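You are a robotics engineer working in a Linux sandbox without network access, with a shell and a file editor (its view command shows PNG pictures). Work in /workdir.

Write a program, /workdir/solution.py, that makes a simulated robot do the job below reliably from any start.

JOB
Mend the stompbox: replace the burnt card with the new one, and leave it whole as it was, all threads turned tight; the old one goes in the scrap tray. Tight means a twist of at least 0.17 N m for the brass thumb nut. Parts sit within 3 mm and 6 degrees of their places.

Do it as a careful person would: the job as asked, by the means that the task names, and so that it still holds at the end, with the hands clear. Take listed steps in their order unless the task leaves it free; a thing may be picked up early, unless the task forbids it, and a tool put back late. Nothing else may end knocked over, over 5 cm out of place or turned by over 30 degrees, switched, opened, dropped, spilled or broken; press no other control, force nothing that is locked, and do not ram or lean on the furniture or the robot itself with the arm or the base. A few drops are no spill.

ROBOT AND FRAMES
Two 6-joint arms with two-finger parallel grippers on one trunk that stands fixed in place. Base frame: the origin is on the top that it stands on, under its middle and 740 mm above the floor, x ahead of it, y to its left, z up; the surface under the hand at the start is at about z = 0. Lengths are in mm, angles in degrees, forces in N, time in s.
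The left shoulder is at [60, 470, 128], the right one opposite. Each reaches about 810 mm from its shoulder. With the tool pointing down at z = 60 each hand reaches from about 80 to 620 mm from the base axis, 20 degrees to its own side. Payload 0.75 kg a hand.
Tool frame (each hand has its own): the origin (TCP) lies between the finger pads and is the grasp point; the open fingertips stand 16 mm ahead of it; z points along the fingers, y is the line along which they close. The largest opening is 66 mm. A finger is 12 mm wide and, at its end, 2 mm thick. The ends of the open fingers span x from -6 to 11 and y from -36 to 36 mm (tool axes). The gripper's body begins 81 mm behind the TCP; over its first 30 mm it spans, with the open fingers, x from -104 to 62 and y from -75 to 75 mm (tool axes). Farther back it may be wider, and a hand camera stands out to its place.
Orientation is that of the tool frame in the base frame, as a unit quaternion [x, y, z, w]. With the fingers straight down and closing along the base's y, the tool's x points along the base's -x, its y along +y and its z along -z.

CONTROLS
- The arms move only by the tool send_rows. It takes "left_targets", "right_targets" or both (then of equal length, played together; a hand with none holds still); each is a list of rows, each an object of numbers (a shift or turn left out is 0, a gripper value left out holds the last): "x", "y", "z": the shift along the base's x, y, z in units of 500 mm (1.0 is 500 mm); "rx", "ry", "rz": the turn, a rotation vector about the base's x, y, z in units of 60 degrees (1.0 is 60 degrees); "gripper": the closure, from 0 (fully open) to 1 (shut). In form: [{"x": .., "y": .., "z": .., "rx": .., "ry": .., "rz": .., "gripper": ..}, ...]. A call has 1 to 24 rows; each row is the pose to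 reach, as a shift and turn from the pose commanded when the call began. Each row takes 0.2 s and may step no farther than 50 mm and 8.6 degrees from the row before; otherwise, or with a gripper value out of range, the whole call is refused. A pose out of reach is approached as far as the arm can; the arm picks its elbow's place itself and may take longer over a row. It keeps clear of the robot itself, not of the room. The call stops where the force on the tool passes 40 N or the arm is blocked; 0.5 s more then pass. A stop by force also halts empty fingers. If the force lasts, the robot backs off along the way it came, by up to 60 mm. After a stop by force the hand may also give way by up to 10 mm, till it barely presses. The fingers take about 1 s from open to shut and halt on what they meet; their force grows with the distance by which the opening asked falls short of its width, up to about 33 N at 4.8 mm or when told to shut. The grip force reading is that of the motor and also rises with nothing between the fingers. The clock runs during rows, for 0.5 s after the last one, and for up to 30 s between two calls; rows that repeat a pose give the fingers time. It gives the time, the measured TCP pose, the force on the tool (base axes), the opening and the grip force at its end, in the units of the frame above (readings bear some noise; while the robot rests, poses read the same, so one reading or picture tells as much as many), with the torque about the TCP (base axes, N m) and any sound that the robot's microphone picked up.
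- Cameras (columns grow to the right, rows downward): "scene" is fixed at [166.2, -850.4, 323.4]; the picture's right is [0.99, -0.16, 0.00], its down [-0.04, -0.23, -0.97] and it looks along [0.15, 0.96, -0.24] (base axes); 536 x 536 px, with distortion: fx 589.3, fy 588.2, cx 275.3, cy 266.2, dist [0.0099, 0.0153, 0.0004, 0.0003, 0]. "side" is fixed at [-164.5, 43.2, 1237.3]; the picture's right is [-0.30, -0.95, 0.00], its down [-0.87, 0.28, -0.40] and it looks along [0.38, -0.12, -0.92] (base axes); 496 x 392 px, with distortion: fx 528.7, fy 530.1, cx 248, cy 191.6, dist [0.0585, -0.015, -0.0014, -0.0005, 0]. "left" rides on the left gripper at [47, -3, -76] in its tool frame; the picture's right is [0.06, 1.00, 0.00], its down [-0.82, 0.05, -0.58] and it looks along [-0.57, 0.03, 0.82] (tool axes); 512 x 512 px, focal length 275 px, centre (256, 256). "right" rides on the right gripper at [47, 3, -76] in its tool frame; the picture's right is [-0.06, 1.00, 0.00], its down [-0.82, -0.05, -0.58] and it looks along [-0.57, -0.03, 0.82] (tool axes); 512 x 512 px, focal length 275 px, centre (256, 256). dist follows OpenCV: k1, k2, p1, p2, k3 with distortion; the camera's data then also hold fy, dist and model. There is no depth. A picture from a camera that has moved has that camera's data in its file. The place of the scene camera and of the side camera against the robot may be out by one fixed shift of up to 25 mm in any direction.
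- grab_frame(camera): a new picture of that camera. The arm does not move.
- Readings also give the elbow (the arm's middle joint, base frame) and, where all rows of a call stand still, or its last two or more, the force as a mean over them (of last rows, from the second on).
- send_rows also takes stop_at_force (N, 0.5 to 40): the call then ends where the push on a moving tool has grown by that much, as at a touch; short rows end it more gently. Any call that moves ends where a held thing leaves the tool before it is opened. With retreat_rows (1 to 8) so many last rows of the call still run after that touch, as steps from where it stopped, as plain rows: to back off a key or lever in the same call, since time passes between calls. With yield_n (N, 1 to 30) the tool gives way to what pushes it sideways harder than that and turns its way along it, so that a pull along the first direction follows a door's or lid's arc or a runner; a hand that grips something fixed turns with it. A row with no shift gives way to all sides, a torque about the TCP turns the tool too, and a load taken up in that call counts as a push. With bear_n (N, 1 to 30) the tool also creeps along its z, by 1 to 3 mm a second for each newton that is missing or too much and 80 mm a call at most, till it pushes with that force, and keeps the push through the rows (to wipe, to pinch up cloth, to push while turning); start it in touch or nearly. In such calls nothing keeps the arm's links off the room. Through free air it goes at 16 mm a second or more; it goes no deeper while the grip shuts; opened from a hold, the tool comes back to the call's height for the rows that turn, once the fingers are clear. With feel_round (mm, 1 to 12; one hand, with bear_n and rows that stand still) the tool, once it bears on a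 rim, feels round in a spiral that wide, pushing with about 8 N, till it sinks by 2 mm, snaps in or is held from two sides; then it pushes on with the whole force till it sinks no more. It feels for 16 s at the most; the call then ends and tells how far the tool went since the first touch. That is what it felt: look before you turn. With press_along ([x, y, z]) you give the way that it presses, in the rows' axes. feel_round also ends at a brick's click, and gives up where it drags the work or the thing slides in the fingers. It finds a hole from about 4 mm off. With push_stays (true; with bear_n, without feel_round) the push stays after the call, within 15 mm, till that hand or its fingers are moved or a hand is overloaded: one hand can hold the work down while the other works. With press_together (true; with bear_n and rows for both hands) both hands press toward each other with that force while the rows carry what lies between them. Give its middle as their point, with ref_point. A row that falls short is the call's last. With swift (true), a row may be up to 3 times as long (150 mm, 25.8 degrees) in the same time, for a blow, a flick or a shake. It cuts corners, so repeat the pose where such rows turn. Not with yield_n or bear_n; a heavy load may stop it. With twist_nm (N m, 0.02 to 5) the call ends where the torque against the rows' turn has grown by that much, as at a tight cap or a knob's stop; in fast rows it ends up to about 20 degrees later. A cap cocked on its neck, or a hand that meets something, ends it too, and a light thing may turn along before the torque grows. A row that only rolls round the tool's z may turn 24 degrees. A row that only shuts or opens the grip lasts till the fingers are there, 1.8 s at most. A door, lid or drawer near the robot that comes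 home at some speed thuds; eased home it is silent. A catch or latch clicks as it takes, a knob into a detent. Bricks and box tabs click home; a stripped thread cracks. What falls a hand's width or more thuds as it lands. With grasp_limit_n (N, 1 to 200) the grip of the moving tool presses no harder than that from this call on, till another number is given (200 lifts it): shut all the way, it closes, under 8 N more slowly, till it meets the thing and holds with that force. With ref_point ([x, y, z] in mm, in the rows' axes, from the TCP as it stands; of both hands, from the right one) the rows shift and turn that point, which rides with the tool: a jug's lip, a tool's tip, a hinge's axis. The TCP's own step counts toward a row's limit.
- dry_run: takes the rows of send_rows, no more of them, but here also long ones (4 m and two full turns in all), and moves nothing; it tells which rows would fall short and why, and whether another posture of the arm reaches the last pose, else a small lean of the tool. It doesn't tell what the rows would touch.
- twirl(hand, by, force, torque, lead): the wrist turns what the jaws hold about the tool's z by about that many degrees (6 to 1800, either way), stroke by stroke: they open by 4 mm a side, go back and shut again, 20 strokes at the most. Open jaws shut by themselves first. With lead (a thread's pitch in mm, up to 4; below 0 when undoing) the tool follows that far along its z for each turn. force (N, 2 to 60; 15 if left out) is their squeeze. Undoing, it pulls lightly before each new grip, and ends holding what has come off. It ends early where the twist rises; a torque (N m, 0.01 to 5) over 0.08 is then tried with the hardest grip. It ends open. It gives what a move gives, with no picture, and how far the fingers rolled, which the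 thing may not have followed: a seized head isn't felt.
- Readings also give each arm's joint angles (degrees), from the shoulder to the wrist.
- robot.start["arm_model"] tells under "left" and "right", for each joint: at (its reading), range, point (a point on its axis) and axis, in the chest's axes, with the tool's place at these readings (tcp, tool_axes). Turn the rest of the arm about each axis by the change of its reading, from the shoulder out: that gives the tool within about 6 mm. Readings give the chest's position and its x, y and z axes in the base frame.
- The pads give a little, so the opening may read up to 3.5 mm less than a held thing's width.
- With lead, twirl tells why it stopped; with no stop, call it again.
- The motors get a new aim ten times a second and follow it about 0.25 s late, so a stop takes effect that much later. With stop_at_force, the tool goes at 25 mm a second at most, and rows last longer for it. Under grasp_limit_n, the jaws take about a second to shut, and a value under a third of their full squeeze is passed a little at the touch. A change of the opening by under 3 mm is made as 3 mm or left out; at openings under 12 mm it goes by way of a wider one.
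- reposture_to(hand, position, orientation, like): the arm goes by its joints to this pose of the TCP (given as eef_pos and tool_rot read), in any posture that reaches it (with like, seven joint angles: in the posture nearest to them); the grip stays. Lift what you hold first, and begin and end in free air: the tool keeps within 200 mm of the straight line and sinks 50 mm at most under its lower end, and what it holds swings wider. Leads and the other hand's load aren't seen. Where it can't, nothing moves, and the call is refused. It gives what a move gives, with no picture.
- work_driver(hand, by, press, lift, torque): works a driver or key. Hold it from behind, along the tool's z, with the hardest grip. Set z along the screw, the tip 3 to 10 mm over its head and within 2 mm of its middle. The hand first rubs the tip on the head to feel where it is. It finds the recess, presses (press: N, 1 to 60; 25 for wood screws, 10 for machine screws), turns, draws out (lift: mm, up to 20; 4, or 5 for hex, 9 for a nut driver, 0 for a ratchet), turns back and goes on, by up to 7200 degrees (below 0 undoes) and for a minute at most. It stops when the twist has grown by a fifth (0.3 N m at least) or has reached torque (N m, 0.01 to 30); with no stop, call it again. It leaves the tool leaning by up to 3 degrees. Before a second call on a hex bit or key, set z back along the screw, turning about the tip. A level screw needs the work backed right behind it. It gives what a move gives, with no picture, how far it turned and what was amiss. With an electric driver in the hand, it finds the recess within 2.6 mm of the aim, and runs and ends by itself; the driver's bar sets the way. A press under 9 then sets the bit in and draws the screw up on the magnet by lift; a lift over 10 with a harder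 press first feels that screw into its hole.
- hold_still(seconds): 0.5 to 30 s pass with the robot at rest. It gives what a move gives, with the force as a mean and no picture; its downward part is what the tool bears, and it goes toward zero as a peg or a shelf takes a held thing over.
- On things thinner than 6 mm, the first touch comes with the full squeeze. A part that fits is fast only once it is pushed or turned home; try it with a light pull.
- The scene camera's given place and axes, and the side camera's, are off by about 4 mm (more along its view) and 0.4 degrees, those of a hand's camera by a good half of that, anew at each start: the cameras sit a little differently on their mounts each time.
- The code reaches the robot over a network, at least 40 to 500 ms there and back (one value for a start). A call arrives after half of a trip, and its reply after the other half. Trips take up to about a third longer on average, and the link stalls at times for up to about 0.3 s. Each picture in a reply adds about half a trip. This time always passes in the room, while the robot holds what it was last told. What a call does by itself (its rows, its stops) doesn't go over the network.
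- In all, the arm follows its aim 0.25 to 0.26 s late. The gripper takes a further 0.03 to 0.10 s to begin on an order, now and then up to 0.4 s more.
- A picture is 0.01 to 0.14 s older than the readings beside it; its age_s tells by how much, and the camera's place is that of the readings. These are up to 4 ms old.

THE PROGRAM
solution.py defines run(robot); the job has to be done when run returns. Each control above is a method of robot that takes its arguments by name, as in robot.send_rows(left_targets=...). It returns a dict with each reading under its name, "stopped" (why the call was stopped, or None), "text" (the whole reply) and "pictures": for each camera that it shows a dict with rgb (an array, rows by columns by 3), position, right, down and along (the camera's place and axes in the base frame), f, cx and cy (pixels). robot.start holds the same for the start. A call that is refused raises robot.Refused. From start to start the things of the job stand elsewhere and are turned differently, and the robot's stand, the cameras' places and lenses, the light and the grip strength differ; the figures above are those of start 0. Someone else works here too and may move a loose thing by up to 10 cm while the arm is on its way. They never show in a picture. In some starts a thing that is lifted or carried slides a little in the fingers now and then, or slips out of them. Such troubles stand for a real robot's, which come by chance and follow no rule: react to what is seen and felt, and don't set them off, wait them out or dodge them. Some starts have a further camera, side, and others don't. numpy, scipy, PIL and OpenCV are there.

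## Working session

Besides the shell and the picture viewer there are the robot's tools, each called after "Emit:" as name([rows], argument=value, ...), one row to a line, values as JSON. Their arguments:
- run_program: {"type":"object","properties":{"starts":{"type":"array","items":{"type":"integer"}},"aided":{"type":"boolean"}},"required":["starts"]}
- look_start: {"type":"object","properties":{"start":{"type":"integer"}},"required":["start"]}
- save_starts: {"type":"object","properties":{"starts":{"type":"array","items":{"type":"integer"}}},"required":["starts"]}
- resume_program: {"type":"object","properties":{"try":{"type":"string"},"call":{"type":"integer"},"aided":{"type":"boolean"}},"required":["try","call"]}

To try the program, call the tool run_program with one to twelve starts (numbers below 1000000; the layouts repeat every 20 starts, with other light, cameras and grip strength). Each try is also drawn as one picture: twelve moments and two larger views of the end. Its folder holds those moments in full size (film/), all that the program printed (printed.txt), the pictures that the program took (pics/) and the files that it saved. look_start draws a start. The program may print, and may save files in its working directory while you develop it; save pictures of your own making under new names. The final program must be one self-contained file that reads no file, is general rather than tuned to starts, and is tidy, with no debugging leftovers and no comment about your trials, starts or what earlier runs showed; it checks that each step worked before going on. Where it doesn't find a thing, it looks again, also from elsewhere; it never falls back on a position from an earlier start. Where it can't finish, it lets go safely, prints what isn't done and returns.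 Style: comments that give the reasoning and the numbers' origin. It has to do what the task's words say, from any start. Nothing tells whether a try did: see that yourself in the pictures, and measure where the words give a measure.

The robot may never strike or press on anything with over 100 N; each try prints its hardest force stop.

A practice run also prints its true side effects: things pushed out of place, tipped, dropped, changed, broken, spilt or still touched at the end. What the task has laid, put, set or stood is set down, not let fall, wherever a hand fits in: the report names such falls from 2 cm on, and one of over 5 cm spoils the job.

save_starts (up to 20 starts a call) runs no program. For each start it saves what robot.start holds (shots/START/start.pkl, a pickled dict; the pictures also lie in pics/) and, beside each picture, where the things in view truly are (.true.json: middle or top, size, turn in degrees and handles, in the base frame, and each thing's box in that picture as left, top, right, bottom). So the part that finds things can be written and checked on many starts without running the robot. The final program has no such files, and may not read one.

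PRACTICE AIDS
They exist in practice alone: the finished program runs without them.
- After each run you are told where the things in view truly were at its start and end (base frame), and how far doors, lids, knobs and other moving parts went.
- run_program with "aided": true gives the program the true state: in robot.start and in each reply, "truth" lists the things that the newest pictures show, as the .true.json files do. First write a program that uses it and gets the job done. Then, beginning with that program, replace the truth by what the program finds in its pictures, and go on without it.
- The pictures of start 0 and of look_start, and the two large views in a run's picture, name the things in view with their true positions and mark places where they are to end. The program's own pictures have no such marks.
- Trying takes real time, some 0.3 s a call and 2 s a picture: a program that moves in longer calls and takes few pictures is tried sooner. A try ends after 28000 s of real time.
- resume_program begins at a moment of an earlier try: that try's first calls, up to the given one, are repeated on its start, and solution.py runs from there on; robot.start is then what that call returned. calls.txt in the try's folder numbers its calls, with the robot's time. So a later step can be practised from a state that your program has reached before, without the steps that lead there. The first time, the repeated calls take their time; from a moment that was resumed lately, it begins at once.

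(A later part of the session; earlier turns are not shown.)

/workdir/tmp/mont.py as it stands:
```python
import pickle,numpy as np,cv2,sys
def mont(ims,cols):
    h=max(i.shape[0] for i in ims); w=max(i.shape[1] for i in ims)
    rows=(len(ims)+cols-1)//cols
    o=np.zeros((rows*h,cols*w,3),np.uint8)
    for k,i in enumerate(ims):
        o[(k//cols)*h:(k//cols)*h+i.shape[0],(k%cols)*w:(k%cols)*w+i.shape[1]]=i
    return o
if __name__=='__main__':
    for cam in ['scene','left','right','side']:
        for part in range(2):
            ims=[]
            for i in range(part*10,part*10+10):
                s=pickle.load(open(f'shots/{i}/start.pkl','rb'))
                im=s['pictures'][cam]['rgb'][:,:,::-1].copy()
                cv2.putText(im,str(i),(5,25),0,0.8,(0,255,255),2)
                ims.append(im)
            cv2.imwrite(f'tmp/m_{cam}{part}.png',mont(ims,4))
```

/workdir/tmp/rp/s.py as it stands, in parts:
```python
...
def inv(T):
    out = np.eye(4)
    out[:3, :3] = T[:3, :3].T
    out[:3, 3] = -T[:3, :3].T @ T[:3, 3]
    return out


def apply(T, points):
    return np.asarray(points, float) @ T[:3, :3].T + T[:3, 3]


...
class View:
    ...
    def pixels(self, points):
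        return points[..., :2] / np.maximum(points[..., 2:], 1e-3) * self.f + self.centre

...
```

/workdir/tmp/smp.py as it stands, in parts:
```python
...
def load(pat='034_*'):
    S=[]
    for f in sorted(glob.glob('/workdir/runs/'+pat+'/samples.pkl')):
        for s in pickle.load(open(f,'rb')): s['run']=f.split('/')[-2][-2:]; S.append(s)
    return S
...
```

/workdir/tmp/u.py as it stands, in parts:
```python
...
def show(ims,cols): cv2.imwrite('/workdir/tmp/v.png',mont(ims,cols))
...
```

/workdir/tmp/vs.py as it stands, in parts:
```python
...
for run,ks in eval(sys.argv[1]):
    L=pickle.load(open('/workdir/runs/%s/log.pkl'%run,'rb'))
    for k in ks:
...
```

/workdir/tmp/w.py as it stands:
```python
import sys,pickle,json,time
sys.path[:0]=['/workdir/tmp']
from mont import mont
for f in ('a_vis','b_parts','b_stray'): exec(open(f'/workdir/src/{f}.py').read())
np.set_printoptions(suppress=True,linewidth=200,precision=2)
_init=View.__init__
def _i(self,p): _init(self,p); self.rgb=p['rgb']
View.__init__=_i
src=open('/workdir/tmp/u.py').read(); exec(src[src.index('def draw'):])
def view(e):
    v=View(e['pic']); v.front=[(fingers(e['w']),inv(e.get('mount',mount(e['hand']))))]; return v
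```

```bash
cd /workdir/tmp; cat > vz.py <<'EOF'
from w import *
ims=[]; r=int(sys.argv[3]); sz=int(sys.argv[4]) if len(sys.argv)>4 else 200
for run,ks,at in eval(sys.argv[1]):
    L=pickle.load(open('/workdir/runs/%s/log.pkl'%run,'rb'))
    for k in ks:
        e=L[k]; v=view(e); c=v.pixels(apply(inv(e['tool']@e['mount']),at))
        im=cv2.resize(cv2.getRectSubPix(v.rgb[...,::-1].copy(),(2*r,2*r),(float(c[0]),float(c[1]))),(sz,sz),interpolation=cv2.INTER_CUBIC); cv2.putText(im,'%d'%k,(3,15),0,0.5,(0,255,255),1); ims.append(im)
show(ims,int(sys.argv[2]))
EOF
python vz.py "[('037_start26',[125,126,127],(258,123,5)),('037_start26',[131,132,133],(269,97,5)),('037_start26',[10,11,12],(296,80,9)),('037_start26',[20,21,22],(410,-124,9)),('037_start26',[128],(258,123,5)),('037_start26',[134,137,138,139],(269,97,5)),('036_start25',[8,9,10],(322,54,17))]" 6 40; sed -n '/^330 /,/^360 /p' ../runs/037_start26/log.txt | cut -c1-200;  sed -n '/^46[0-9] /,/^479 /p' ../runs/037_start26/log.txt | cut -c1-200 | head -20
```

```text
330   #60 held new card 0.58 160 moved [-0.19  0.55 -1.54 -0.33  0.12 -0.18] at [ 6.35 -0.26  8.56] sd [0.31 0.49 0.11 0.24 0.27 1.37]
330 park tilt 99.89335291182749 45 left 54.89335296648371
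330 free place new card [160. 130.] 32 worth 736 in box [-221.48 -106.92]
330 carry [(0, 60), (np.int64(15), 60), (np.int64(15), 72), (np.int64(33), 72), (np.int64(33), 60), (np.int64(43), 60), (np.int64(43), 48), (np.int64(48), 48), (np.int64(48), 36)] 48
341   #61 held new card 0.49 149 moved [ 0.23  0.47 -0.73 -0.29 -0.57  0.08] at [6.58 0.21 7.82] sd [0.31 0.47 0.12 0.38 0.34 1.66]
344    lower [1.   0.2  0.35] behind 4.5
345    lower [ 0.5  -0.2  -0.49] behind 4.5
346    lower [ 0.3  -0.1  -0.54] behind 4.5
347    lower [-0.1   0.8  -1.08] behind 4.5
348    lower [-0.3  -0.4   0.37] behind 4.5
349    lower [ 0.2   0.8  -0.57] behind 4.5
350    lower [ 0.3   0.   -0.42] behind 4.5
351    lower [ 1.1  -0.1  -0.56] behind 4.5
352    lower [ 0.3  -0.6   1.99] behind 4.5
353    lower [-0.1  -1.1   4.45] behind 4.5
354 SHORT stopped in row 3 (left hand): the force on the tool passed its limit at 48 N (the readings are from after the stop); the commanded pose is now the measured one {}
355 settled  [155.5 137.8  12. ] f [0.3, 2.2, -4.4] tq -0.05 w 48.7 32.4 q6 -24.1 lag 0.27  
355    lower [-0.4 -1.1  7. ] behind 4.5
359   #62 NOT FOUND new card 30 None
359 SETBACK the new card doesn't stand where it was set down
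364   #63 NOT FOUND spares board 30 None
364   #63 l saw cover 1.00 74 at [203.63 -42.13   1.13] -67.1 moved [ 1.4   0.11 -1.54  0.09] lean [0.   1.05] spare 162
364   #63 NOT FOUND thumb nut 30 None
364   #63 coarse new card 0.34 [173.99 116.26  15.16] tilt 3
366   #64 l saw spares board 0.95 104 at [316.28 228.79   4.54] -78.8 moved [ 0.11  0.56 -0.34  0.21] lean [-0.01  1.02] spare 181
368   #65 NOT FOUND stompbox 30 None
368 tray score 0.95
368   #65 l saw scrap tray 0.00 0 at [ 286.85 -245.36    0.  ] 56.0 moved [-2. -4. -0.  0.] lean [0.18 0.85] spare 217
368   #65 NOT FOUND burnt card 30 None
368   #65 NOT FOUND cover 30 None
368   #65 NOT FOUND thumb nut 30 None
370   #66 NOT FOUND spares board 30 None
370   #66 NOT FOUND thumb nut 30 None
370   #66 close new card 0.32 [173.86 116.2   15.02] tilt 5
370    sharpen 199.2456896551724
370   stray at [173.52 116.01   0.63] tilt 1 room 55 reach 597
370   truth  [149.76 116.38 105.1 ] f [0.8, -1.7, 0.2] tq -0.02 w 64.8 0.1 q6 75.8 lag -0.29  new card 175,121,13/-146/0
370 any grip cost 2 clear 15 17.7 tilt 0.5594050883956573 5.681541443412347e-22
374   #67 follow 0.38 [1.56 1.39 1.06]
374    sharpen 212.92409240924093
380 hold new card 16.8
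382   #68 held new card 0.79 254 moved [-0.81  0.67 -0.73  0.06  0.39 -0.27] at [ 3.66 -2.18 29.85] sd [0.08 0.12 0.21 0.72 0.31 0.2 ]
382 park tilt 0.29271776038799324 50 left 2.865429835154838e-08
382 free place new card [170. 100.] -147 worth 821 in box [-190.   -109.85]
382 carry [(0, 50)] 2
385   #69 held new card 0.79 256 moved [ 0.    0.01 -0.01 -0.04  0.    0.03] at [ 3.67 -2.17 29.84] sd [0.08 0.12 0.2  0.7  0.3  0.2 ]
387    lower [-0.3   1.5   0.53] behind 4.1
388    lower [-0.5   0.6   0.76] behind 4.1
389    lower [0.1  0.6  0.29] behind 4.1
390    lower [-0.5   0.7  -0.28] behind 4.1
391    lower [-0.3  -0.4   0.25] behind 4.1
392    lower [-0.4   0.3   0.98] behind 4.1
393    lower [ 0.2  -0.3   3.11] behind 4.1
394    lower [ 0.2  -0.9   4.94] behind 4.1
398   #70 l saw new card 0.82 261 at [170.08 101.49   0.61] -146.7 moved [-0.41  0.59 -0.84  0.06] lean [0.18 0.85] spare 198
398 grip right 6 cost 8
402   #71 r saw stompbox 0.87 369 at [348.33 -18.06  -2.  ] -62.8 moved [-10.12   5.85  -0.33   3.43] lean [2.72 1.74] spare 31
404   #72 r saw stompbox 0.91 418 at [348.39 -18.85  -1.98] -62.3 moved [ 0.08  0.19 -0.01  0.49] lean [2.6  2.01] spare 36
404    align [-1.54 -0.41 -0.6  -0.57 -0.37  0.7 ]
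408   #73 r saw new card 0.79 168 at [165.94 115.8   -0.65] -142.3 moved [ -5.1  -13.26  -1.26   4.41] lean [2.86 1.88] spare 13
411   #74 r saw new card 0.82 245 at [165.66 116.55  -0.19] -142.1 moved [-0.29  0.12  0.39  0.26] lean [3.1  1.69] spare 19
411    align [-0.63 -0.69  1.19 -0.12 -0.42  0.41]
415   #75 r saw new card 0.77 271 at [165.25 116.52   0.08] -141.8 moved [-0.03 -0.04  0.29  0.27] lean [3.38 1.79] spare 24
415    align [-0.61 -1.7   0.37 -0.07 -0.16  0.09]
418   #76 r saw new card 0.78 278 at [165.07 116.45   0.14] -141.8 moved [ 0.02 -0.14  0.07 -0.01] lean [3.43 1.99] spare 24
418    align [-0.54 -0.73 -0.99  0.08 -0.23  0.09]
420 hold new card 16.8
422   #77 held new card 0.73 237 moved [-1.45 -0.19 -0.15 -0.33  0.22 -0.23] at [ 0.99 -1.99 27.54] sd [0.08 0.11 0.2  0.63 0.28 0.2 ]
422 carry [(0, 56), (np.int64(13), 56), (np.int64(13), 80), (np.int64(17), 80), (np.int64(17), 92), (np.int64(24), 92), (np.int64(24), 104)] 41
434   #78 held new card 0.82 264 moved [-0.09  0.01  0.1   0.2   0.03 -0.17] at [ 0.9  -1.99 27.64] sd [0.07 0.09 0.19 0.54 0.29 0.19]
434   #78 r saw stompbox 0.85 182 at [348.14 -18.54  -2.02] -62.2 moved [ 0.09 -0.07 -0.06  0.11] lean [2.86 1.88] spare 35
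434    align [-1.73 -1.76  2.13 -0.26  0.55 -0.  ]
437   #79 held new card 0.91 269 moved [-0.01 -0.01  0.01  0.04  0.    0.01] at [ 0.9  -2.   27.64] sd [0.07 0.09 0.19 0.53 0.29 0.19]
437   #79 r saw stompbox 0.88 202 at [347.96 -18.06  -2.03] -62.2 moved [-0.37  0.01  0.   -0.01] lean [2.93 1.81] spare 33
437    align [-1.88 -2.    0.6  -0.28  0.2   0.08]
439   #80 held new card 0.89 263 moved [ 0.    0.01 -0.01 -0.03  0.01 -0.02] at [ 0.9  -1.99 27.64] sd [0.07 0.09 0.19 0.54 0.29 0.19]
439   #80 r saw stompbox 0.89 194 at [348.2  -17.97  -2.14] -62.2 moved [ 0.1   0.18 -0.08  0.06] lean [2.94 1.74] spare 34
439    align [-0.65 -0.06  0.89 -0.06 -0.    0.1 ]
441    lower [-0.5 -1.1 -1.3] behind 6.4
442    lower [-0.1 -0.6  0.7] behind 6.4
443    lower [1.  1.3 2.2] behind 6.4
444    lower [0.9 1.1 4.7] behind 6.4
445    lower [0.9 1.1 7.1] behind 6.4
445    rim felt at 7.4 of 7 [-0.21  1.1   7.38  0.57  0.48 -0.24]
450    peck [0. 0.] [ 0.51  1.34  8.87  0.64  0.39 -0.15]
456    peck [0. 0.] [ 0.57 -0.14  8.87  0.33  0.21 -0.22]
461    peck [-0.4  0. ] [ 0.57 -1.41  3.77 -0.05 -0.03 -0.03]
462 HEARD snap
462    lower [ 0.4 -0.1  1.1] behind 6.4
463    lower [ 0.4 -0.1  3.5] behind 6.4
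464    lower [ 0.4 -0.1  6. ] behind 6.4
465    lower [ 0.4 -0.1  8.5] behind 6.4
465 sunk 5.1
467 ===== plug in the new card t=1047
467 grip right 3 cost 6
470   #81 r saw stompbox 0.93 483 at [347.98 -17.05  -1.53] -62.9 moved [-0.85  0.19  0.62 -0.69] lean [2.97 1.69] spare 16
472   #82 r saw stompbox 0.87 453 at [348.18 -18.06  -1.25] -62.6 moved [0.29 0.1  0.2  0.24] lean [2.78 1.98] spare 28
472    align [ 0.08  0.64 -2.14 -0.1  -0.12  0.35]
474   #83 r saw cover 0.97 404 at [202.78 -25.86  -0.11] -62.2 moved [-15.48   5.67  -1.31   4.85] lean [2.73 1.97] spare 131
478   #84 LOST TRACK cover 0.00 0
478   #84 NOT FOUND cover 30 None
478 SETBACK the cover was lost from sight
482   #85 r saw stompbox 0.95 266 at [346.16  -8.75  -1.29] -62.5 moved [-9.27  2.43 -0.02  0.15] lean [2.76 2.19] spare 72
482   #85 NOT FOUND spares board 30 None
482 tray score 0.59
482   #85 NOT FOUND scrap tray 30 None
482   #85 NOT FOUND thumb nut 30 None
482   #85 coarse cover 0.38 [137.27 -86.86  50.82] tilt 98
484   #86 NOT FOUND spares board 30 None
484   #86 NOT FOUND thumb nut 30 None
486 tray score 0.64
486   #87 r saw scrap tray 0.00 0 at [ 277.02 -217.02    0.  ] -28.0 moved [ 18.  24.   0. -84.] lean [2.86 2.07] spare 130
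486   #87 NOT FOUND burnt card 30 None
488   #88 r saw stompbox 0.95 157 at [341.87   0.02  -2.18] -61.6 moved [-9.09  0.21 -0.77  0.86] lean [2.86 2.07] spare 150
488 tray score 0.78
488   #88 r saw scrap tray 0.00 0 at [ 291.59 -206.65    0.  ] -116.0 moved [  8.  16.   0. -88.] lean [2.95 2.19] spare 150
488   #88 NOT FOUND burnt card 30 None
488   #88 NOT FOUND thumb nut 30 None
488   #88 close cover 0.51 [138.28 -93.96  14.15] tilt 178
488    sharpen 174.02247191011236
488   stray at [137.94 -92.25  38.44] tilt 177 room 57 reach 568
488   truth  [113.42 -86.17 181.63] f [0.4, -4.2, -0.6] tq 0.03 w 65.8 0.0 q6 84.2 lag 0.31  
488 any grip cost 258 clear 2 52 tilt 50.74912740314809 129.99999983029707
492   #89 follow 0.29 [-15.86   5.7  -18.04]
492    sharpen 0
497 SETBACK the right hand met something on its way
502   #90 NOT FOUND stompbox 30 None
502 tray score 0.79
502   #90 r saw scrap tray 0.00 0 at [ 293.44 -212.      0.  ] -116.0 moved [ 4.  4. -0.  0.] lean [2.95 2.19] spare 150
502   #90 NOT FOUND burnt card 30 None
502   #90 NOT FOUND thumb nut 30 None
502   #90 coarse cover 0.43 [127.26 -86.19  53.58] tilt 89
504   #91 NOT FOUND spares board 30 None
504   #91 NOT FOUND thumb nut 30 None
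506 tray score 0.76
506   #92 r saw scrap tray 0.00 0 at [ 293.39 -207.53    0.  ] -116.0 moved [-4. -2.  0.  0.] lean [2.95 2.19] spare 130
506   #92 NOT FOUND burnt card 30 None
508   #93 r saw stompbox 0.95 160 at [341.31   0.49  -2.58] -61.7 moved [-0.86  0.3   0.17 -0.04] lean [2.95 2.19] spare 148
508 tray score 0.78
508   #93 r saw scrap tray 0.00 0 at [ 291.59 -206.65    0.  ] -116.0 moved [ 0. -2.  0.  0.] lean [3.04 2.25] spare 148
508   #93 NOT FOUND burnt card 30 None
508   #93 NOT FOUND thumb nut 30 None
508   #93 close cover 0.51 [137.31 -92.22  16.03] tilt 175
508    sharpen 176.0056179775281
508   stray at [134.63 -95.55  -1.13] tilt 1 room 58 reach 570
508   truth  [102.16 -84.77 184.22] f [0.3, -0.5, 0.1] tq 0.10 w 65.8 0.0 q6 85.8 lag 0.21  
508 any grip cost 4 clear 16 52 tilt 0.6611442627470964 5.681541443412347e-22
511   #94 follow 0.37 [-0.88  3.08  2.  ]
511    sharpen 565.015761821366
519 hold cover 51.4
521   #95 held cover 0.98 770 moved [-0.68  0.12 -0.14  0.12 -0.1  -0.68] at [ 2.57 -0.17 38.97] sd [0.06 0.05 0.09 0.3  0.11 0.07]
521 park tilt 0.27136895293324176 50 left 2.8648835424791157e-08
521 free place cover [180. -80.] -89 worth 803 in box [  -5.74 -179.75]
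521 carry [(0, 56)] 5
524   #96 held cover 0.99 775 moved [ 0.05  0.18 -0.03 -0.23  0.06 -0.08] at [ 2.62  0.   38.94] sd [0.06 0.04 0.09 0.3  0.11 0.06]
527    lower [-0.6  -2.1  -1.74] behind 4.3
528    lower [-0.3   0.   -1.99] behind 4.3
529    lower [-0.2  -0.2  -1.53] behind 4.3
530    lower [-0.6  -1.2  -1.48] behind 4.3
531    lower [-0.4  -0.5  -0.42] behind 4.3
532    lower [0.1  0.9  1.43] behind 4.3
533    lower [0.   1.1  3.59] behind 4.3
534    lower [0.1  1.2  5.64] behind 4.3
538   #97 r saw cover 0.99 597 at [180.26 -78.89  -0.08] -89.6 moved [-1.11  0.66  0.03 -0.44] lean [3.04 2.25] spare 185
538 grip left 3 cost 3
542   #98 NOT FOUND stompbox 45 None
544   #99 l saw stompbox 0.94 412 at [347.94 -30.21   1.52] -66.2 moved [30.19 -8.31  4.56 -4.55] lean [-0.55  1.39] spare 9
546   #100 l saw stompbox 0.93 411 at [348.29 -28.85   1.26] -66.5 moved [-0.75  1.71 -0.23 -0.28] lean [-0.72  1.49] spare 11
548   #101 l saw stompbox 0.91 444 at [348.81 -29.21   1.35] -66.5 moved [-0.1   0.12  0.16 -0.02] lean [-0.67  1.2 ] spare 9
548    align [ 1.94  1.23  5.04 -0.16 -0.02 -0.14]
550   #102 l saw cover 0.95 418 at [180.48 -94.63   2.08] -95.0 moved [15.25 -0.23  2.17 -5.41] lean [-0.6   1.22] spare 18
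552   #103 l saw cover 0.99 581 at [180.56 -94.64   1.93] -95.1 moved [-0.35  0.14 -0.17 -0.09] lean [-0.66  1.1 ] spare 18
552    align [-1.49  0.09  2.03 -0.07  0.11 -0.27]
557   #104 l saw cover 1.00 685 at [180.51 -94.94   1.98] -95.1 moved [ 0.23  0.03  0.05 -0.03] lean [-0.71  1.07] spare 25
557    align [-1.28 -0.59  0.94 -0.1   0.06  0.03]
562 hold cover 51.4
564   #105 held cover 0.99 797 moved [-0.32  1.4   0.03 -0.25 -0.22 -0.01] at [ 5.74  0.12 36.76] sd [0.06 0.04 0.09 0.29 0.12 0.06]
564 carry [(0, 56), (np.int64(2), 56), (np.int64(2), 80), (np.int64(3), 80), (np.int64(3), 92), (np.int64(7), 92), (np.int64(7), 104), (np.int64(15), 104), (np.int64(15), 116)] 22
566 DROPPED cover from [201.72 -86.27  43.61]
568 settled  [201.4 -91.6  81. ] f [4.0, -13.1, 1.1] tq -0.04 w 0.0 26.6 q6 -16.6 lag -0.07  
569 SETBACK the cover slipped out of the fingers
574   #106 r saw stompbox 0.81 167 at [342.32  -8.67   0.02] -61.0 moved [-21.37   2.11  -1.29   5.5 ] lean [2.71 2.5 ] spare 122
574   #106 NOT FOUND thumb nut 30 None
574   #106 coarse cover 0.47 [195.12 -86.06  44.8 ] tilt 93
576   #107 r saw stompbox 0.69 135 at [342.81 -14.35   6.44] -64.3 moved [ 2.53 -1.01  7.15 -3.35] lean [2.47 3.04] spare 159
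576   #107 NOT FOUND spares board 30 None
576 tray score 0.57
576   #107 NOT FOUND scrap tray 30 None
576   #107 NOT FOUND burnt card 30 None
576   #107 NOT FOUND thumb nut 30 None
576   #107 NOT FOUND thumb nut 30 None
578   #108 r saw stompbox 0.89 276 at [338.39  -4.27  -5.58] -61.9 moved [-3.9   6.58 -8.07  2.55] lean [4.63 2.87] spare 123
578 tray score 0.98
578   #108 r saw scrap tray 0.00 0 at [ 294.36 -214.67    0.  ] -116.0 moved [ 6.  6. -0.  0.] lean [3.45 2.51] spare 123
578   #108 NOT FOUND burnt card 30 None
580   #109 NOT FOUND stompbox 30 None
580   #109 NOT FOUND thumb nut 30 None
580   #109 close cover 0.51 [199.35 -71.93  19.99] tilt 179
580    sharpen 222.68145161290323
580   stray at [201.01 -70.7   -0.02] tilt 2 room 34 reach 559
580   truth  [169.14 -84.76 176.14] f [-0.5, 0.7, -0.2] tq 0.09 w 66.0 0.1 q6 76.8 lag 0.01  
581   #110 r saw cover 1.00 170 at [197.09 -72.03  -1.2 ] 92.0 moved [-1.19  4.01 -1.05 -0.05] lean [3.45 2.51] spare 143
581 grip right 6 cost 8
583   #111 r saw stompbox 0.94 469 at [348.08 -17.44  -1.38] -63.0 moved [14.2  -1.43  0.94 -1.14] lean [3.06 2.23] spare 16
586   #112 r saw stompbox 0.90 512 at [348.14 -18.58  -1.47] -62.5 moved [ 0.74 -0.9  -0.02  0.43] lean [2.86 2.14] spare 33
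586    align [-0.57 -2.35  0.03 -0.16  0.24  0.13]
589   #113 r saw cover 0.99 436 at [201.57 -74.77  -0.64] 92.3 moved [-3.47 -2.6   0.3   0.28] lean [2.86 2.05] spare 123
592   #114 r saw cover 1.00 575 at [201.84 -74.12  -0.67] 92.7 moved [ 0.08 -0.02 -0.01  0.43] lean [2.84 1.84] spare 142
592    align [-0.47  0.27  0.09 -0.05  0.38  0.35]
594   #115 r saw cover 1.00 680 at [201.83 -73.72  -1.05] 92.9 moved [ 0.24  0.19 -0.37  0.2 ] lean [2.77 1.7 ] spare 149
594    align [-0.4   0.47 -0.31  0.03  0.37  0.17]
599 hold cover 51.4
601   #116 held cover 1.00 794 moved [-0.49  0.56  0.05 -0.3  -0.13 -0.24] at [-0.94  0.11 37.48] sd [0.06 0.04 0.1  0.32 0.11 0.06]
601 carry [(0, 65), (np.int64(0), 65), (np.int64(0), 89), (np.int64(2), 89), (np.int64(2), 101), (np.int64(13), 101), (np.int64(13), 113)] 23
612   #117 held cover 0.96 725 moved [ 0.12 -0.01 -0.16 -0.04  0.14 -0.05] at [-0.82  0.09 37.31] sd [0.07 0.06 0.13 0.36 0.13 0.09]
612   #117 r saw stompbox 0.90 191 at [348.31 -18.17  -1.57] -62.5 moved [-0.21  0.19 -0.05  0.03] lean [2.86 2.05] spare 30
612    align [ 0.6  -1.85 -2.07 -0.31 -0.6  -0.05]
614    lower [-0.9 -0.8 -1.8] behind 6.4
615    lower [-0.9  0.4  0.9] behind 6.4
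616    lower [-0.8  0.1  0.4] behind 6.4
617    lower [-0.8  0.4 -0.6] behind 6.4
618    lower [-0.9  0.5  1.7] behind 6.4
619    lower [-1.6 -1.  -0.3] behind 6.4
< truncated lines 224-359 >
...er [ 0.2  -0.5   3.63] behind 4.6
1259    lower [ 0.3  -0.5   6.01] behind 4.6
1263   #151 l saw thumb nut 0.97 89 at [298.62 105.7   -2.28] -66.9 moved [-4.88  1.38 -7.51 -0.  ] lean [-0.27  1.64] spare 162
1263 grip left 0.0 cost 1
1266   #152 l saw stompbox 0.98 371 at [347.34 -26.09   0.43] -66.3 moved [-0.82  0.59 -0.39  0.59] lean [-0.27  1.64] spare 50
1268   #153 l saw stompbox 1.00 345 at [347.47 -26.48   0.94] -66.4 moved [-0.08 -0.12  0.34 -0.05] lean [-0.28  1.44] spare 60
1268    align [-0.3   2.16  1.02  0.1   0.04 -0.  ]
1268    stud 0.75 12 [ 0.97 -0.96]
1270   #154 l saw thumb nut 0.95 52 at [297.81 107.18  -3.25] -66.4 moved [-1.69 -0.15 -0.97  0.  ] lean [-0.35  1.56] spare 133
1272   #155 l saw thumb nut 0.92 85 at [297.44 106.8   -3.19] -66.4 moved [ 0.2  -0.49  0.06 -0.  ] lean [-0.35  1.56] spare 158
1272    align [-0.59  0.16 -0.51  0.15  0.02 -0.06]
1276   #156 l saw thumb nut 0.86 78 at [297.51 106.54  -3.3 ] -66.4 moved [ 0.26 -0.04 -0.1   0.  ] lean [-0.35  1.56] spare 164
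1276    align [-0.38 -0.24 -0.72 -0.05 -0.06 -0.16]
1280 hold thumb nut 23.8
1282   #157 held thumb nut 0.97 36 moved [-0.18  0.12  0.    0.   -0.01 -0.  ] at [ 0.4   0.15 20.4 ] sd [0.19 0.19 0.07 0.7  0.7  0.01]
1282 carry [(0, 48), (np.int64(0), 48), (np.int64(0), 60), (np.int64(1), 60), (np.int64(1), 72), (np.int64(2), 72), (np.int64(2), 84), (np.int64(5), 84), (np.int64(5), 96)] 11
1292   #158 held thumb nut 0.87 33 moved [ 0.34 -0.2  -0.   -0.    0.02  0.  ] at [ 0.74 -0.05 20.4 ] sd [0.2  0.23 0.07 0.7  0.7  0.01]
1292   #158 l saw stompbox 0.98 326 at [347.21 -26.18   0.8 ] -66.5 moved [-0.19  0.05 -0.1  -0.14] lean [-0.35  1.56] spare 60
1292    align [ 1.2   0.17 -0.39 -0.17 -0.   -0.1 ]
1296    lower [-1.2  1.7 -1.5] behind 5.8
1297    lower [-0.1  0.3 -0.4] behind 5.8
1298    lower [ 0.  -0.1  1.6] behind 5.8
1299    lower [ 0.4 -0.4  0.6] behind 5.8
1300    lower [ 0.6 -0.7  3. ] behind 5.8
1301    lower [ 0.9 -1.1  5.5] behind 5.8
1302    lower [ 1.2 -2.   8. ] behind 5.8
1302    rim felt at 6.0 of 10 [ 1.97  4.72  6.05  0.22 -0.75 -0.1 ]
1308    peck [0. 0.] [ 1.59  1.69  9.8   0.07 -0.37 -0.1 ]
1312    peck [0. 0.] [-0.38 -0.45 10.    0.01 -0.12  0.01]
1317    peck [0.2 0.4] [ 0.36 -0.33  9.7  -0.02 -0.23 -0.1 ]
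1320    peck [0.  0.6] [ 0.01 -0.39 10.   -0.02 -0.23  0.01]
1325    peck [-0.2  0.6] [-0.38  0.21  9.9  -0.02 -0.23  0.01]
1331    peck [0.6 0.6] [ 1.03  0.4   9.7   0.07 -0.37 -0.1 ]
1337    peck [-0.2  1. ] [ 0.97  1.35  9.8   0.13 -0.62  0.01]
1342    peck [-0.6  0.8] [-0.3   1.    9.7   0.05 -0.48  0.26]
1345    peck [-1.2  0. ] [-0.47  0.85  9.7   0.05 -0.48  0.15]
1351    peck [-1.2 -0.2] [-2.    0.96 10.    0.07 -0.37  0.01]
1356    peck [-1.  -0.4] [-2.98 -0.83  9.81 -0.04 -0.34  0.15]
1360    peck [-1.  -0.4] [-2.12 -0.84 10.1   0.08 -0.37  0.14]
1363    peck [-1.  -0.4] [-1.22 -0.79  9.9   0.08 -0.37  0.14]
1368    peck [ 0.8 -0.8] [ 1.14 -0.81  9.71 -0.13 -0.21  0.01]
1373    peck [ 0.  -1.2] [-0.2  -1.36  9.8   0.1  -0.25  0.01]
1378    peck [-1.2  0.2] [-0.6  -0.22 12.31 -0.06 -0.46  0.15]
1378 SETBACK the thumb nut won't go into its place
1379 park tilt 0.1990625309129888 0 left 0.19906252680128442
1379 free place thumb nut [420. 110.] -66 worth 777 in box [-95.84 120.93]
1379 carry [(0, 98), (np.int64(6), 98), (np.int64(6), 86), (np.int64(9), 86), (np.int64(9), 50), (np.int64(10), 50), (np.int64(10), 38)] 12
1388   #159 held thumb nut 0.57 20 moved [3.45 0.65 0.21 0.   0.01 0.  ] at [ 6.34  0.48 16.66] sd [0.38 0.38 0.25 0.7  0.7  0.01]
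1390    lower [-0.8 -0.6  0.7] behind 5.5
1391    lower [-0.4 -0.8  3.2] behind 5.5
1392    lower [ 0.6 -1.6  5.8] behind 5.5
1396   #160 l saw thumb nut 0.91 80 at [425.68 110.16  -3.14] -66.2 moved [ 0.52  6.14 -9.35 -0.  ] lean [-0.28  1.55] spare 85
1396 grip left 0.0 cost 1
1399   #161 l saw stompbox 0.97 371 at [347.49 -26.24   0.55] -66.4 moved [ 0.17  0.1  -0.2   0.14] lean [-0.28  1.55] spare 51
1401   #162 l saw stompbox 0.99 336 at [347.5  -26.63   0.92] -66.4 moved [ 0.05 -0.31  0.29 -0.  ] lean [-0.23  1.42] spare 60
1401    align [ 0.36  1.76  1.49  0.04 -0.2   0.3 ]
1401    stud 0.4444444444444444 8 [ 0.2  -0.59]
1403   #163 l saw thumb nut 0.97 56 at [426.45 111.01  -4.94] -66.4 moved [-0.47  1.06 -1.8   0.  ] lean [-0.32  1.54] spare 58
1405   #164 l saw thumb nut 0.88 81 at [426.18 110.95  -4.64] -66.4 moved [-0.05 -0.27  0.3   0.  ] lean [-0.32  1.54] spare 83
1405    align [ 1.13 -0.24  1.59  0.01 -0.13 -0.09]
1407   #165 l saw thumb nut 0.76 70 at [426.25 110.3   -4.35] -66.4 moved [ 0.62 -0.2   0.29 -0.  ] lean [-0.32  1.54] spare 88
1407    align [ 0.08  0.31  0.34  0.3   0.17 -0.05]
1409 hold thumb nut 23.3
1411   #166 held thumb nut 0.86 32 moved [-0.16  0.36 -0.   -0.    0.   -0.  ] at [ 1.11 -0.02 21.35] sd [0.21 0.21 0.07 0.7  0.7  0.01]
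1411 carry [(0, 49), (np.int64(3), 49), (np.int64(3), 85), (np.int64(6), 85), (np.int64(6), 97)] 12
1422   #167 held thumb nut 0.79 30 moved [-0.04 -0.04 -0.    0.    0.01 -0.  ] at [ 1.07 -0.05 21.35] sd [0.27 0.25 0.07 0.7  0.7  0.01]
1422   #167 l saw stompbox 0.98 367 at [347.3  -26.33   0.87] -66.5 moved [-0.16  0.13 -0.01 -0.19] lean [-0.32  1.54] spare 62
1422    align [-0.93 -0.4   0.36  0.13  0.06 -0.23]
1424    lower [ 0.1 -0.3 -0.6] behind 5.8
1425    lower [ 0.4 -0.8  1.6] behind 5.8
1426    lower [ 0.6 -0.3  1.3] behind 5.8
1427    lower [ 0.4 -0.7  0.7] behind 5.8
1428    lower [ 0.6 -0.9  2.2] behind 5.8
1429    lower [ 0.6 -1.   4.7] behind 5.8
1430    lower [ 0.7 -1.1  7.2] behind 5.8
1430    rim felt at 4.9 of 10 [ 0.88  3.68  4.92  0.24 -0.66  0.08]
1433    peck [0. 0.] [ 0.56 -0.14 10.19  0.16 -0.52 -0.04]
1436    peck [-0.4  0. ] [ 0.58 -0.3  10.09  0.07 -0.39 -0.04]
1441    peck [-0.4  0.2] [ 0.76  0.38  9.99  0.07 -0.39 -0.15]
1444    peck [-0.6  0. ] [-0.92  0.35  9.99  0.09 -0.28 -0.04]
1447    peck [-0.4 -0.6] [-0.74 -0.06  9.79  0.07 -0.39 -0.04]
1450    peck [0. 1.] [-2.04  0.61  9.89  0.11 -0.16 -0.04]
1453    peck [0. 1.] [ 1.11  0.77  9.79  0.09 -0.28 -0.04]
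1459    peck [-0.2 -1. ] [ 0.16 -1.69 10.1  -0.02 -0.25 -0.15]
1465    peck [-0.2  1. ] [ 0.51  1.51  9.99  0.15 -0.53 -0.15]
1468    peck [-0.4 -0.8] [-1.54 -0.19  9.99  0.03 -0.03  0.08]
1471    peck [-0.2  0.8] [-0.62  0.19 10.   -0.04 -0.36  0.08]
1475    peck [-0.4 -1. ] [-0.97 -0.64  9.9  -0.04 -0.36  0.08]
1478    peck [-0.4  1. ] [ 1.14  0.16  9.99  0.16 -0.52  0.08]
1483    peck [-0.4  1. ] [ 0.2  -0.2   9.91 -0.15 -0.34  0.08]
1487    peck [-0.4  1. ] [-0.88  1.2   9.99  0.09 -0.28 -0.04]
1490    peck [0.  0.8] [ 1.4   1.43  9.9   0.02 -0.61 -0.03]
1490 SETBACK the thumb nut won't go into its place
1491 park tilt 0.21969460623445047 0 left 0.2196944997420472
1491 free place thumb nut [420. 110.] -67 worth 780 in box [-96.12 120.86]
1491 carry [(0, 98), (np.int64(5), 98), (np.int64(5), 86), (np.int64(9), 86), (np.int64(9), 38)] 11
1499   #168 held thumb nut 0.64 25 moved [ 0.82 -0.25  0.   -0.    0.01 -0.  ] at [ 4.6  -0.45 16.27] sd [0.28 0.23 0.07 0.7  0.7  0.01]
1501    lower [-0.6  0.2 -0.6] behind 5.5
1502    lower [-0.5  0.4  0.2] behind 5.5
1503    lower [-0.5  0.1  1.7] behind 5.5
1504    lower [-0.4 -0.4  2.6] behind 5.5
1505    lower [ 0.  -0.9  5.1] behind 5.5
1506    lower [ 0.1 -0.9  7.6] behind 5.5
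1510   #169 l saw thumb nut 0.86 81 at [421.62 111.97  -4.4 ] -66.5 moved [-0.87  3.88 -5.24 -0.  ] lean [-0.27  1.54] spare 87
1510 grip left 0.0 cost 1
1513   #170 l saw stompbox 0.96 370 at [347.61 -26.34   0.6 ] -66.4 moved [ 0.14  0.19 -0.22  0.19] lean [-0.27  1.54] spare 49
1516   #171 l saw stompbox 0.99 344 at [347.55 -26.67   0.95] -66.4 moved [-0.06 -0.21  0.23 -0.06] lean [-0.28  1.4 ] spare 61
1516    align [ 0.59  0.03  0.   -0.1  -0.04  0.11]
1516    stud 0.4 8 [ 0.09 -0.22]
1518   #172 l saw thumb nut 0.92 48 at [421.89 112.08  -5.46] -66.4 moved [ 0.01  0.31 -1.06  0.  ] lean [-0.35  1.54] spare 64
1520   #173 l saw thumb nut 0.87 81 at [421.87 111.88  -4.87] -66.4 moved [ 0.18 -0.1   0.58  0.  ] lean [-0.35  1.54] spare 86
1520    align [-0.33  0.24  0.89  0.11  0.09 -0.07]
1522   #174 l saw thumb nut 0.85 77 at [421.35 111.84  -4.44] -66.4 moved [-0.18 -0.5   0.43  0.  ] lean [-0.35  1.54] spare 92
1522    align [-0.1  -0.    0.18  0.16  0.04 -0.05]
1524 hold thumb nut 23.3
1526   #175 held thumb nut 0.92 35 moved [-0.07 -0.19  0.    0.   -0.   -0.  ] at [ 0.82 -0.01 21.54] sd [0.19 0.22 0.07 0.7  0.7  0.01]
1526 carry [(0, 49), (np.int64(3), 49), (np.int64(3), 85), (np.int64(6), 85), (np.int64(6), 97)] 12
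1535   #176 held thumb nut 0.82 31 moved [-0.09 -0.05 -0.    0.    0.01  0.  ] at [ 0.73 -0.05 21.54] sd [0.22 0.27 0.07 0.7  0.7  0.01]
1535   #176 l saw stompbox 0.98 358 at [347.28 -26.2    0.9 ] -66.6 moved [-0.31  0.11  0.02 -0.16] lean [-0.35  1.54] spare 61
1535    align [-0.07 -0.57  0.82  0.01 -0.1  -0.14]
1538    lower [-0.7  0.9 -1.4] behind 5.8
1539    lower [ 0.4 -0.8 -0.1] behind 5.8
1540    lower [ 0.1 -0.2  1.3] behind 5.8
1541    lower [ 0.3 -0.9  0.6] behind 5.8
1542    lower [ 0.7 -1.4  2.7] behind 5.8
1543    lower [ 0.8 -1.3  5. ] behind 5.8
1544    lower [ 0.7 -1.3  7.5] behind 5.8
1544    rim felt at 4.7 of 10 [ 0.88  3.53  4.7   0.09 -0.74  0.05]
1548    peck [0. 0.] [ 0.38  0.41  9.99  0.1  -0.16  0.05]
1553    peck [-0.2 -0.4] [-0.02 -0.09 10.   -0.04 -0.25  0.05]
1557    peck [ 0.2 -0.6] [ 0.52 -0.91  9.98  0.17 -0.41  0.05]
1561    peck [-0.8  0. ] [-0.1  -0.34  9.99  0.05 -0.38  0.05]
1565    peck [-0.8  0.4] [-1.61 -0.14  9.99  0.1  -0.16  0.05]
1570    peck [-0.6  0.6] [-0.57  1.51 10.18  0.21 -0.18  0.05]
1574    peck [-0.8  0.2] [-1.3   0.81  9.89  0.1  -0.16  0.05]
1580    peck [1.  0.2] [ 1.78 -0.19  9.99  0.08 -0.27 -0.06]
1584    peck [-0.8 -0.4] [-1.53  0.04  9.89  0.1  -0.16 -0.07]
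1590    peck [-0.6 -0.8] [ 1.02 -1.01 10.08  0.17 -0.41  0.05]
1593    peck [-0.6 -0.8] [ 0.15 -1.73 10.   -0.14 -0.22  0.05]
1598    peck [0.6 0.6] [ 1.44  0.21 10.   -0.02 -0.72  0.05]
1601    peck [-0.8 -0.6] [-2.41 -0.16  9.99  0.01 -0.02  0.05]
1604    peck [-0.8 -0.6] [-0.9  -0.01  9.99  0.1  -0.16  0.05]
1608    peck [0.2 0.8] [-0.42  0.07  9.99 -0.01 -0.14  0.05]
1611    peck [0.4 1. ] [ 0.5   0.74  9.8  -0.17 -0.34  0.16]
1611 SETBACK the thumb nut won't go into its place
1612 park tilt 0.1447956450069452 0 left 0.1447956370577774
1612 free place thumb nut [420. 110.] -66 worth 780 in box [-96.02 120.82]
1612 carry [(0, 98), (np.int64(6), 98), (np.int64(6), 86), (np.int64(9), 86), (np.int64(9), 38)] 11
1620   #177 held thumb nut 0.67 26 moved [ 0.95 -0.3  -0.   -0.    0.01  0.  ] at [ 4.53 -0.51 16.24] sd [0.3  0.24 0.07 0.7  0.7  0.01]
1623    lower [0.  0.5 0.3] behind 5.5
1624    lower [ 0.2 -0.8  0.1] behind 5.5
1625    lower [ 0.1  0.4 -1.4] behind 5.5
1626    lower [ 1.2 -0.7  2.1] behind 5.5
1627    lower [ 1.5 -1.5  3.5] behind 5.5
1628    lower [ 1.7 -1.7  6.1] behind 5.5
1632   #178 l saw thumb nut 0.83 78 at [423.26 110.11  -4.15] -66.5 moved [-0.75  3.56 -5.9   0.  ] lean [-0.31  1.55] spare 84
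1632 grip left 0.0 cost 1
1635   #179 l saw stompbox 0.97 369 at [347.6  -26.49   0.55] -66.4 moved [ 0.42  0.11 -0.31  0.19] lean [-0.31  1.55] spare 51
1637   #180 l saw stompbox 0.99 348 at [347.68 -26.74   0.71] -66.5 moved [-0.09 -0.3   0.08 -0.09] lean [-0.23  1.4 ] spare 61
1637    align [ 0.01  0.29  0.19 -0.01  0.04  0.14]
1637    stud 1.0 18 [ 0.68 -1.11]
1639   #181 l saw thumb nut 0.90 47 at [424.34 111.09  -7.29] -66.5 moved [-0.47  1.39 -3.14 -0.  ] lean [-0.26  1.52] spare 62
1641   #182 l saw thumb nut 0.89 77 at [423.57 110.38  -5.28] -66.5 moved [ 0.34 -0.98  2.01  0.  ] lean [-0.26  1.52] spare 86
1641    align [ 0.13 -1.64  0.63  0.15  0.01 -0.  ]
1643   #183 l saw thumb nut 0.77 76 at [423.77 110.34  -4.78] -66.5 moved [0.12 0.16 0.51 0.  ] lean [-0.26  1.52] spare 88
1643    align [-0.41  0.36  0.51 -0.04 -0.04  0.01]
1645 hold thumb nut 23.3
1647   #184 held thumb nut 0.92 35 moved [ 0.22 -0.25  0.   -0.    0.02 -0.  ] at [ 0.14  0.04 21.88] sd [0.21 0.23 0.07 0.7  0.7  0.01]
1647 carry [(0, 49), (np.int64(3), 49), (np.int64(3), 85), (np.int64(6), 85), (np.int64(6), 97)] 12
1656   #185 held thumb nut 0.84 32 moved [-0.06  0.02 -0.   -0.    0.01 -0.  ] at [ 0.07  0.06 21.87] sd [0.23 0.27 0.07 0.7  0.7  0.01]
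1656   #185 l saw stompbox 0.98 328 at [347.7  -26.5    0.85] -66.6 moved [ 0.    0.23  0.21 -0.12] lean [-0.26  1.52] spare 60
1656    align [-0.23  0.83  1.44  0.1   0.01 -0.  ]
1661    lower [ 0.7  0.5 -1. ] behind 5.8
1662    lower [ 0.7 -0.5  0.8] behind 5.8
1663    lower [ 0.   0.  -1.1] behind 5.8
1664    lower [ 0.   0.1 -1.7] behind 5.8
1665    lower [ 0.5 -0.7  1. ] behind 5.8
1666    lower [ 1.  -1.4  3.3] behind 5.8
1667    lower [ 1.3 -1.9  5.8] behind 5.8
1668    lower [ 1.6 -2.2  8.2] behind 5.8
1668    rim felt at 4.4 of 10 [ 2.61  5.97  4.35  0.28 -0.94  0.  ]
1672    peck [0. 0.] [ 1.79 -0.58 10.1   0.07 -0.3   0.  ]
1676    peck [0. 0.] [ 0.98 -0.27  9.9  -0.07 -0.39  0.  ]
1680    peck [-0.2  0. ] [-0.93 -0.06  9.9   0.06 -0.31  0.  ]
1684    peck [0.  0.2] [-0.45  0.02  9.8  -0.05 -0.28  0.  ]
1687    peck [0.2 0.4] [-0.3   0.27 10.1  -0.   -0.06  0.  ]
1690    peck [ 0.  -0.8] [-0.83  0.06  9.9  -0.   -0.06  0.  ]
1693    peck [ 0.  -0.8] [-0.36 -0.39  9.81 -0.11 -0.03  0.  ]
1696    peck [0.4 0.8] [ 0.38  0.43 10.   -0.05 -0.28  0.  ]
1701    peck [ 0.  -1.2] [ 0.34 -2.17  9.2  -0.04 -0.28  0.  ]
1704    peck [ 0. -1.] [-0.89 -1.78 10.11 -0.15 -0.26  0.12]
1707    peck [ 0.2 -1. ] [ 0.09 -1.09 10.1   0.   -0.06  0.11]
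1712    peck [0.  1.2] [-0.01  1.35 10.   -0.03 -0.17  0.12]
1715    peck [1.  0.6] [ 0.81  2.11  9.99  0.11 -0.08  0.  ]
1718    peck [1.  0.6] [ 2.41  0.75  9.7  -0.07 -0.39  0.12]
1721    peck [1.  0.6] [ 1.6   0.61  9.51 -0.11 -0.04  0.  ]
1725    peck [-1.  1.] [-1.62  0.16  9.41 -0.14 -0.15  0.  ]
1725 SETBACK the thumb nut won't go into its place
1727 ===== end cpu 171 t=3276
461    peck [-0.4  0. ] [ 0.57 -1.41  3.77 -0.05 -0.03 -0.03]
462 HEARD snap
462    lower [ 0.4 -0.1  1.1] behind 6.4
463    lower [ 0.4 -0.1  3.5] behind 6.4
464    lower [ 0.4 -0.1  6. ] behind 6.4
465    lower [ 0.4 -0.1  8.5] behind 6.4
465 sunk 5.1
467 ===== plug in the new card t=1047
467 grip right 3 cost 6
470   #81 r saw stompbox 0.93 483 at [347.98 -17.05  -1.53] -62.9 moved [-0.85  0.19  0.62 -0.69] lean [2.97 1.69] spare 16
472   #82 r saw stompbox 0.87 453 at [348.18 -18.06  -1.25] -62.6 moved [0.29 0.1  0.2  0.24] lean [2.78 1.98] spare 28
472    align [ 0.08  0.64 -2.14 -0.1  -0.12  0.35]
474   #83 r saw cover 0.97 404 at [202.78 -25.86  -0.11] -62.2 moved [-15.48   5.67  -1.31   4.85] lean [2.73 1.97] spare 131
478   #84 LOST TRACK cover 0.00 0
478   #84 NOT FOUND cover 30 None
478 SETBACK the cover was lost from sight
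482   #85 r saw stompbox 0.95 266 at [346.16  -8.75  -1.29] -62.5 moved [-9.27  2.43 -0.02  0.15] lean [2.76 2.19] spare 72
482   #85 NOT FOUND spares board 30 None
482 tray score 0.59
482   #85 NOT FOUND scrap tray 30 None
```

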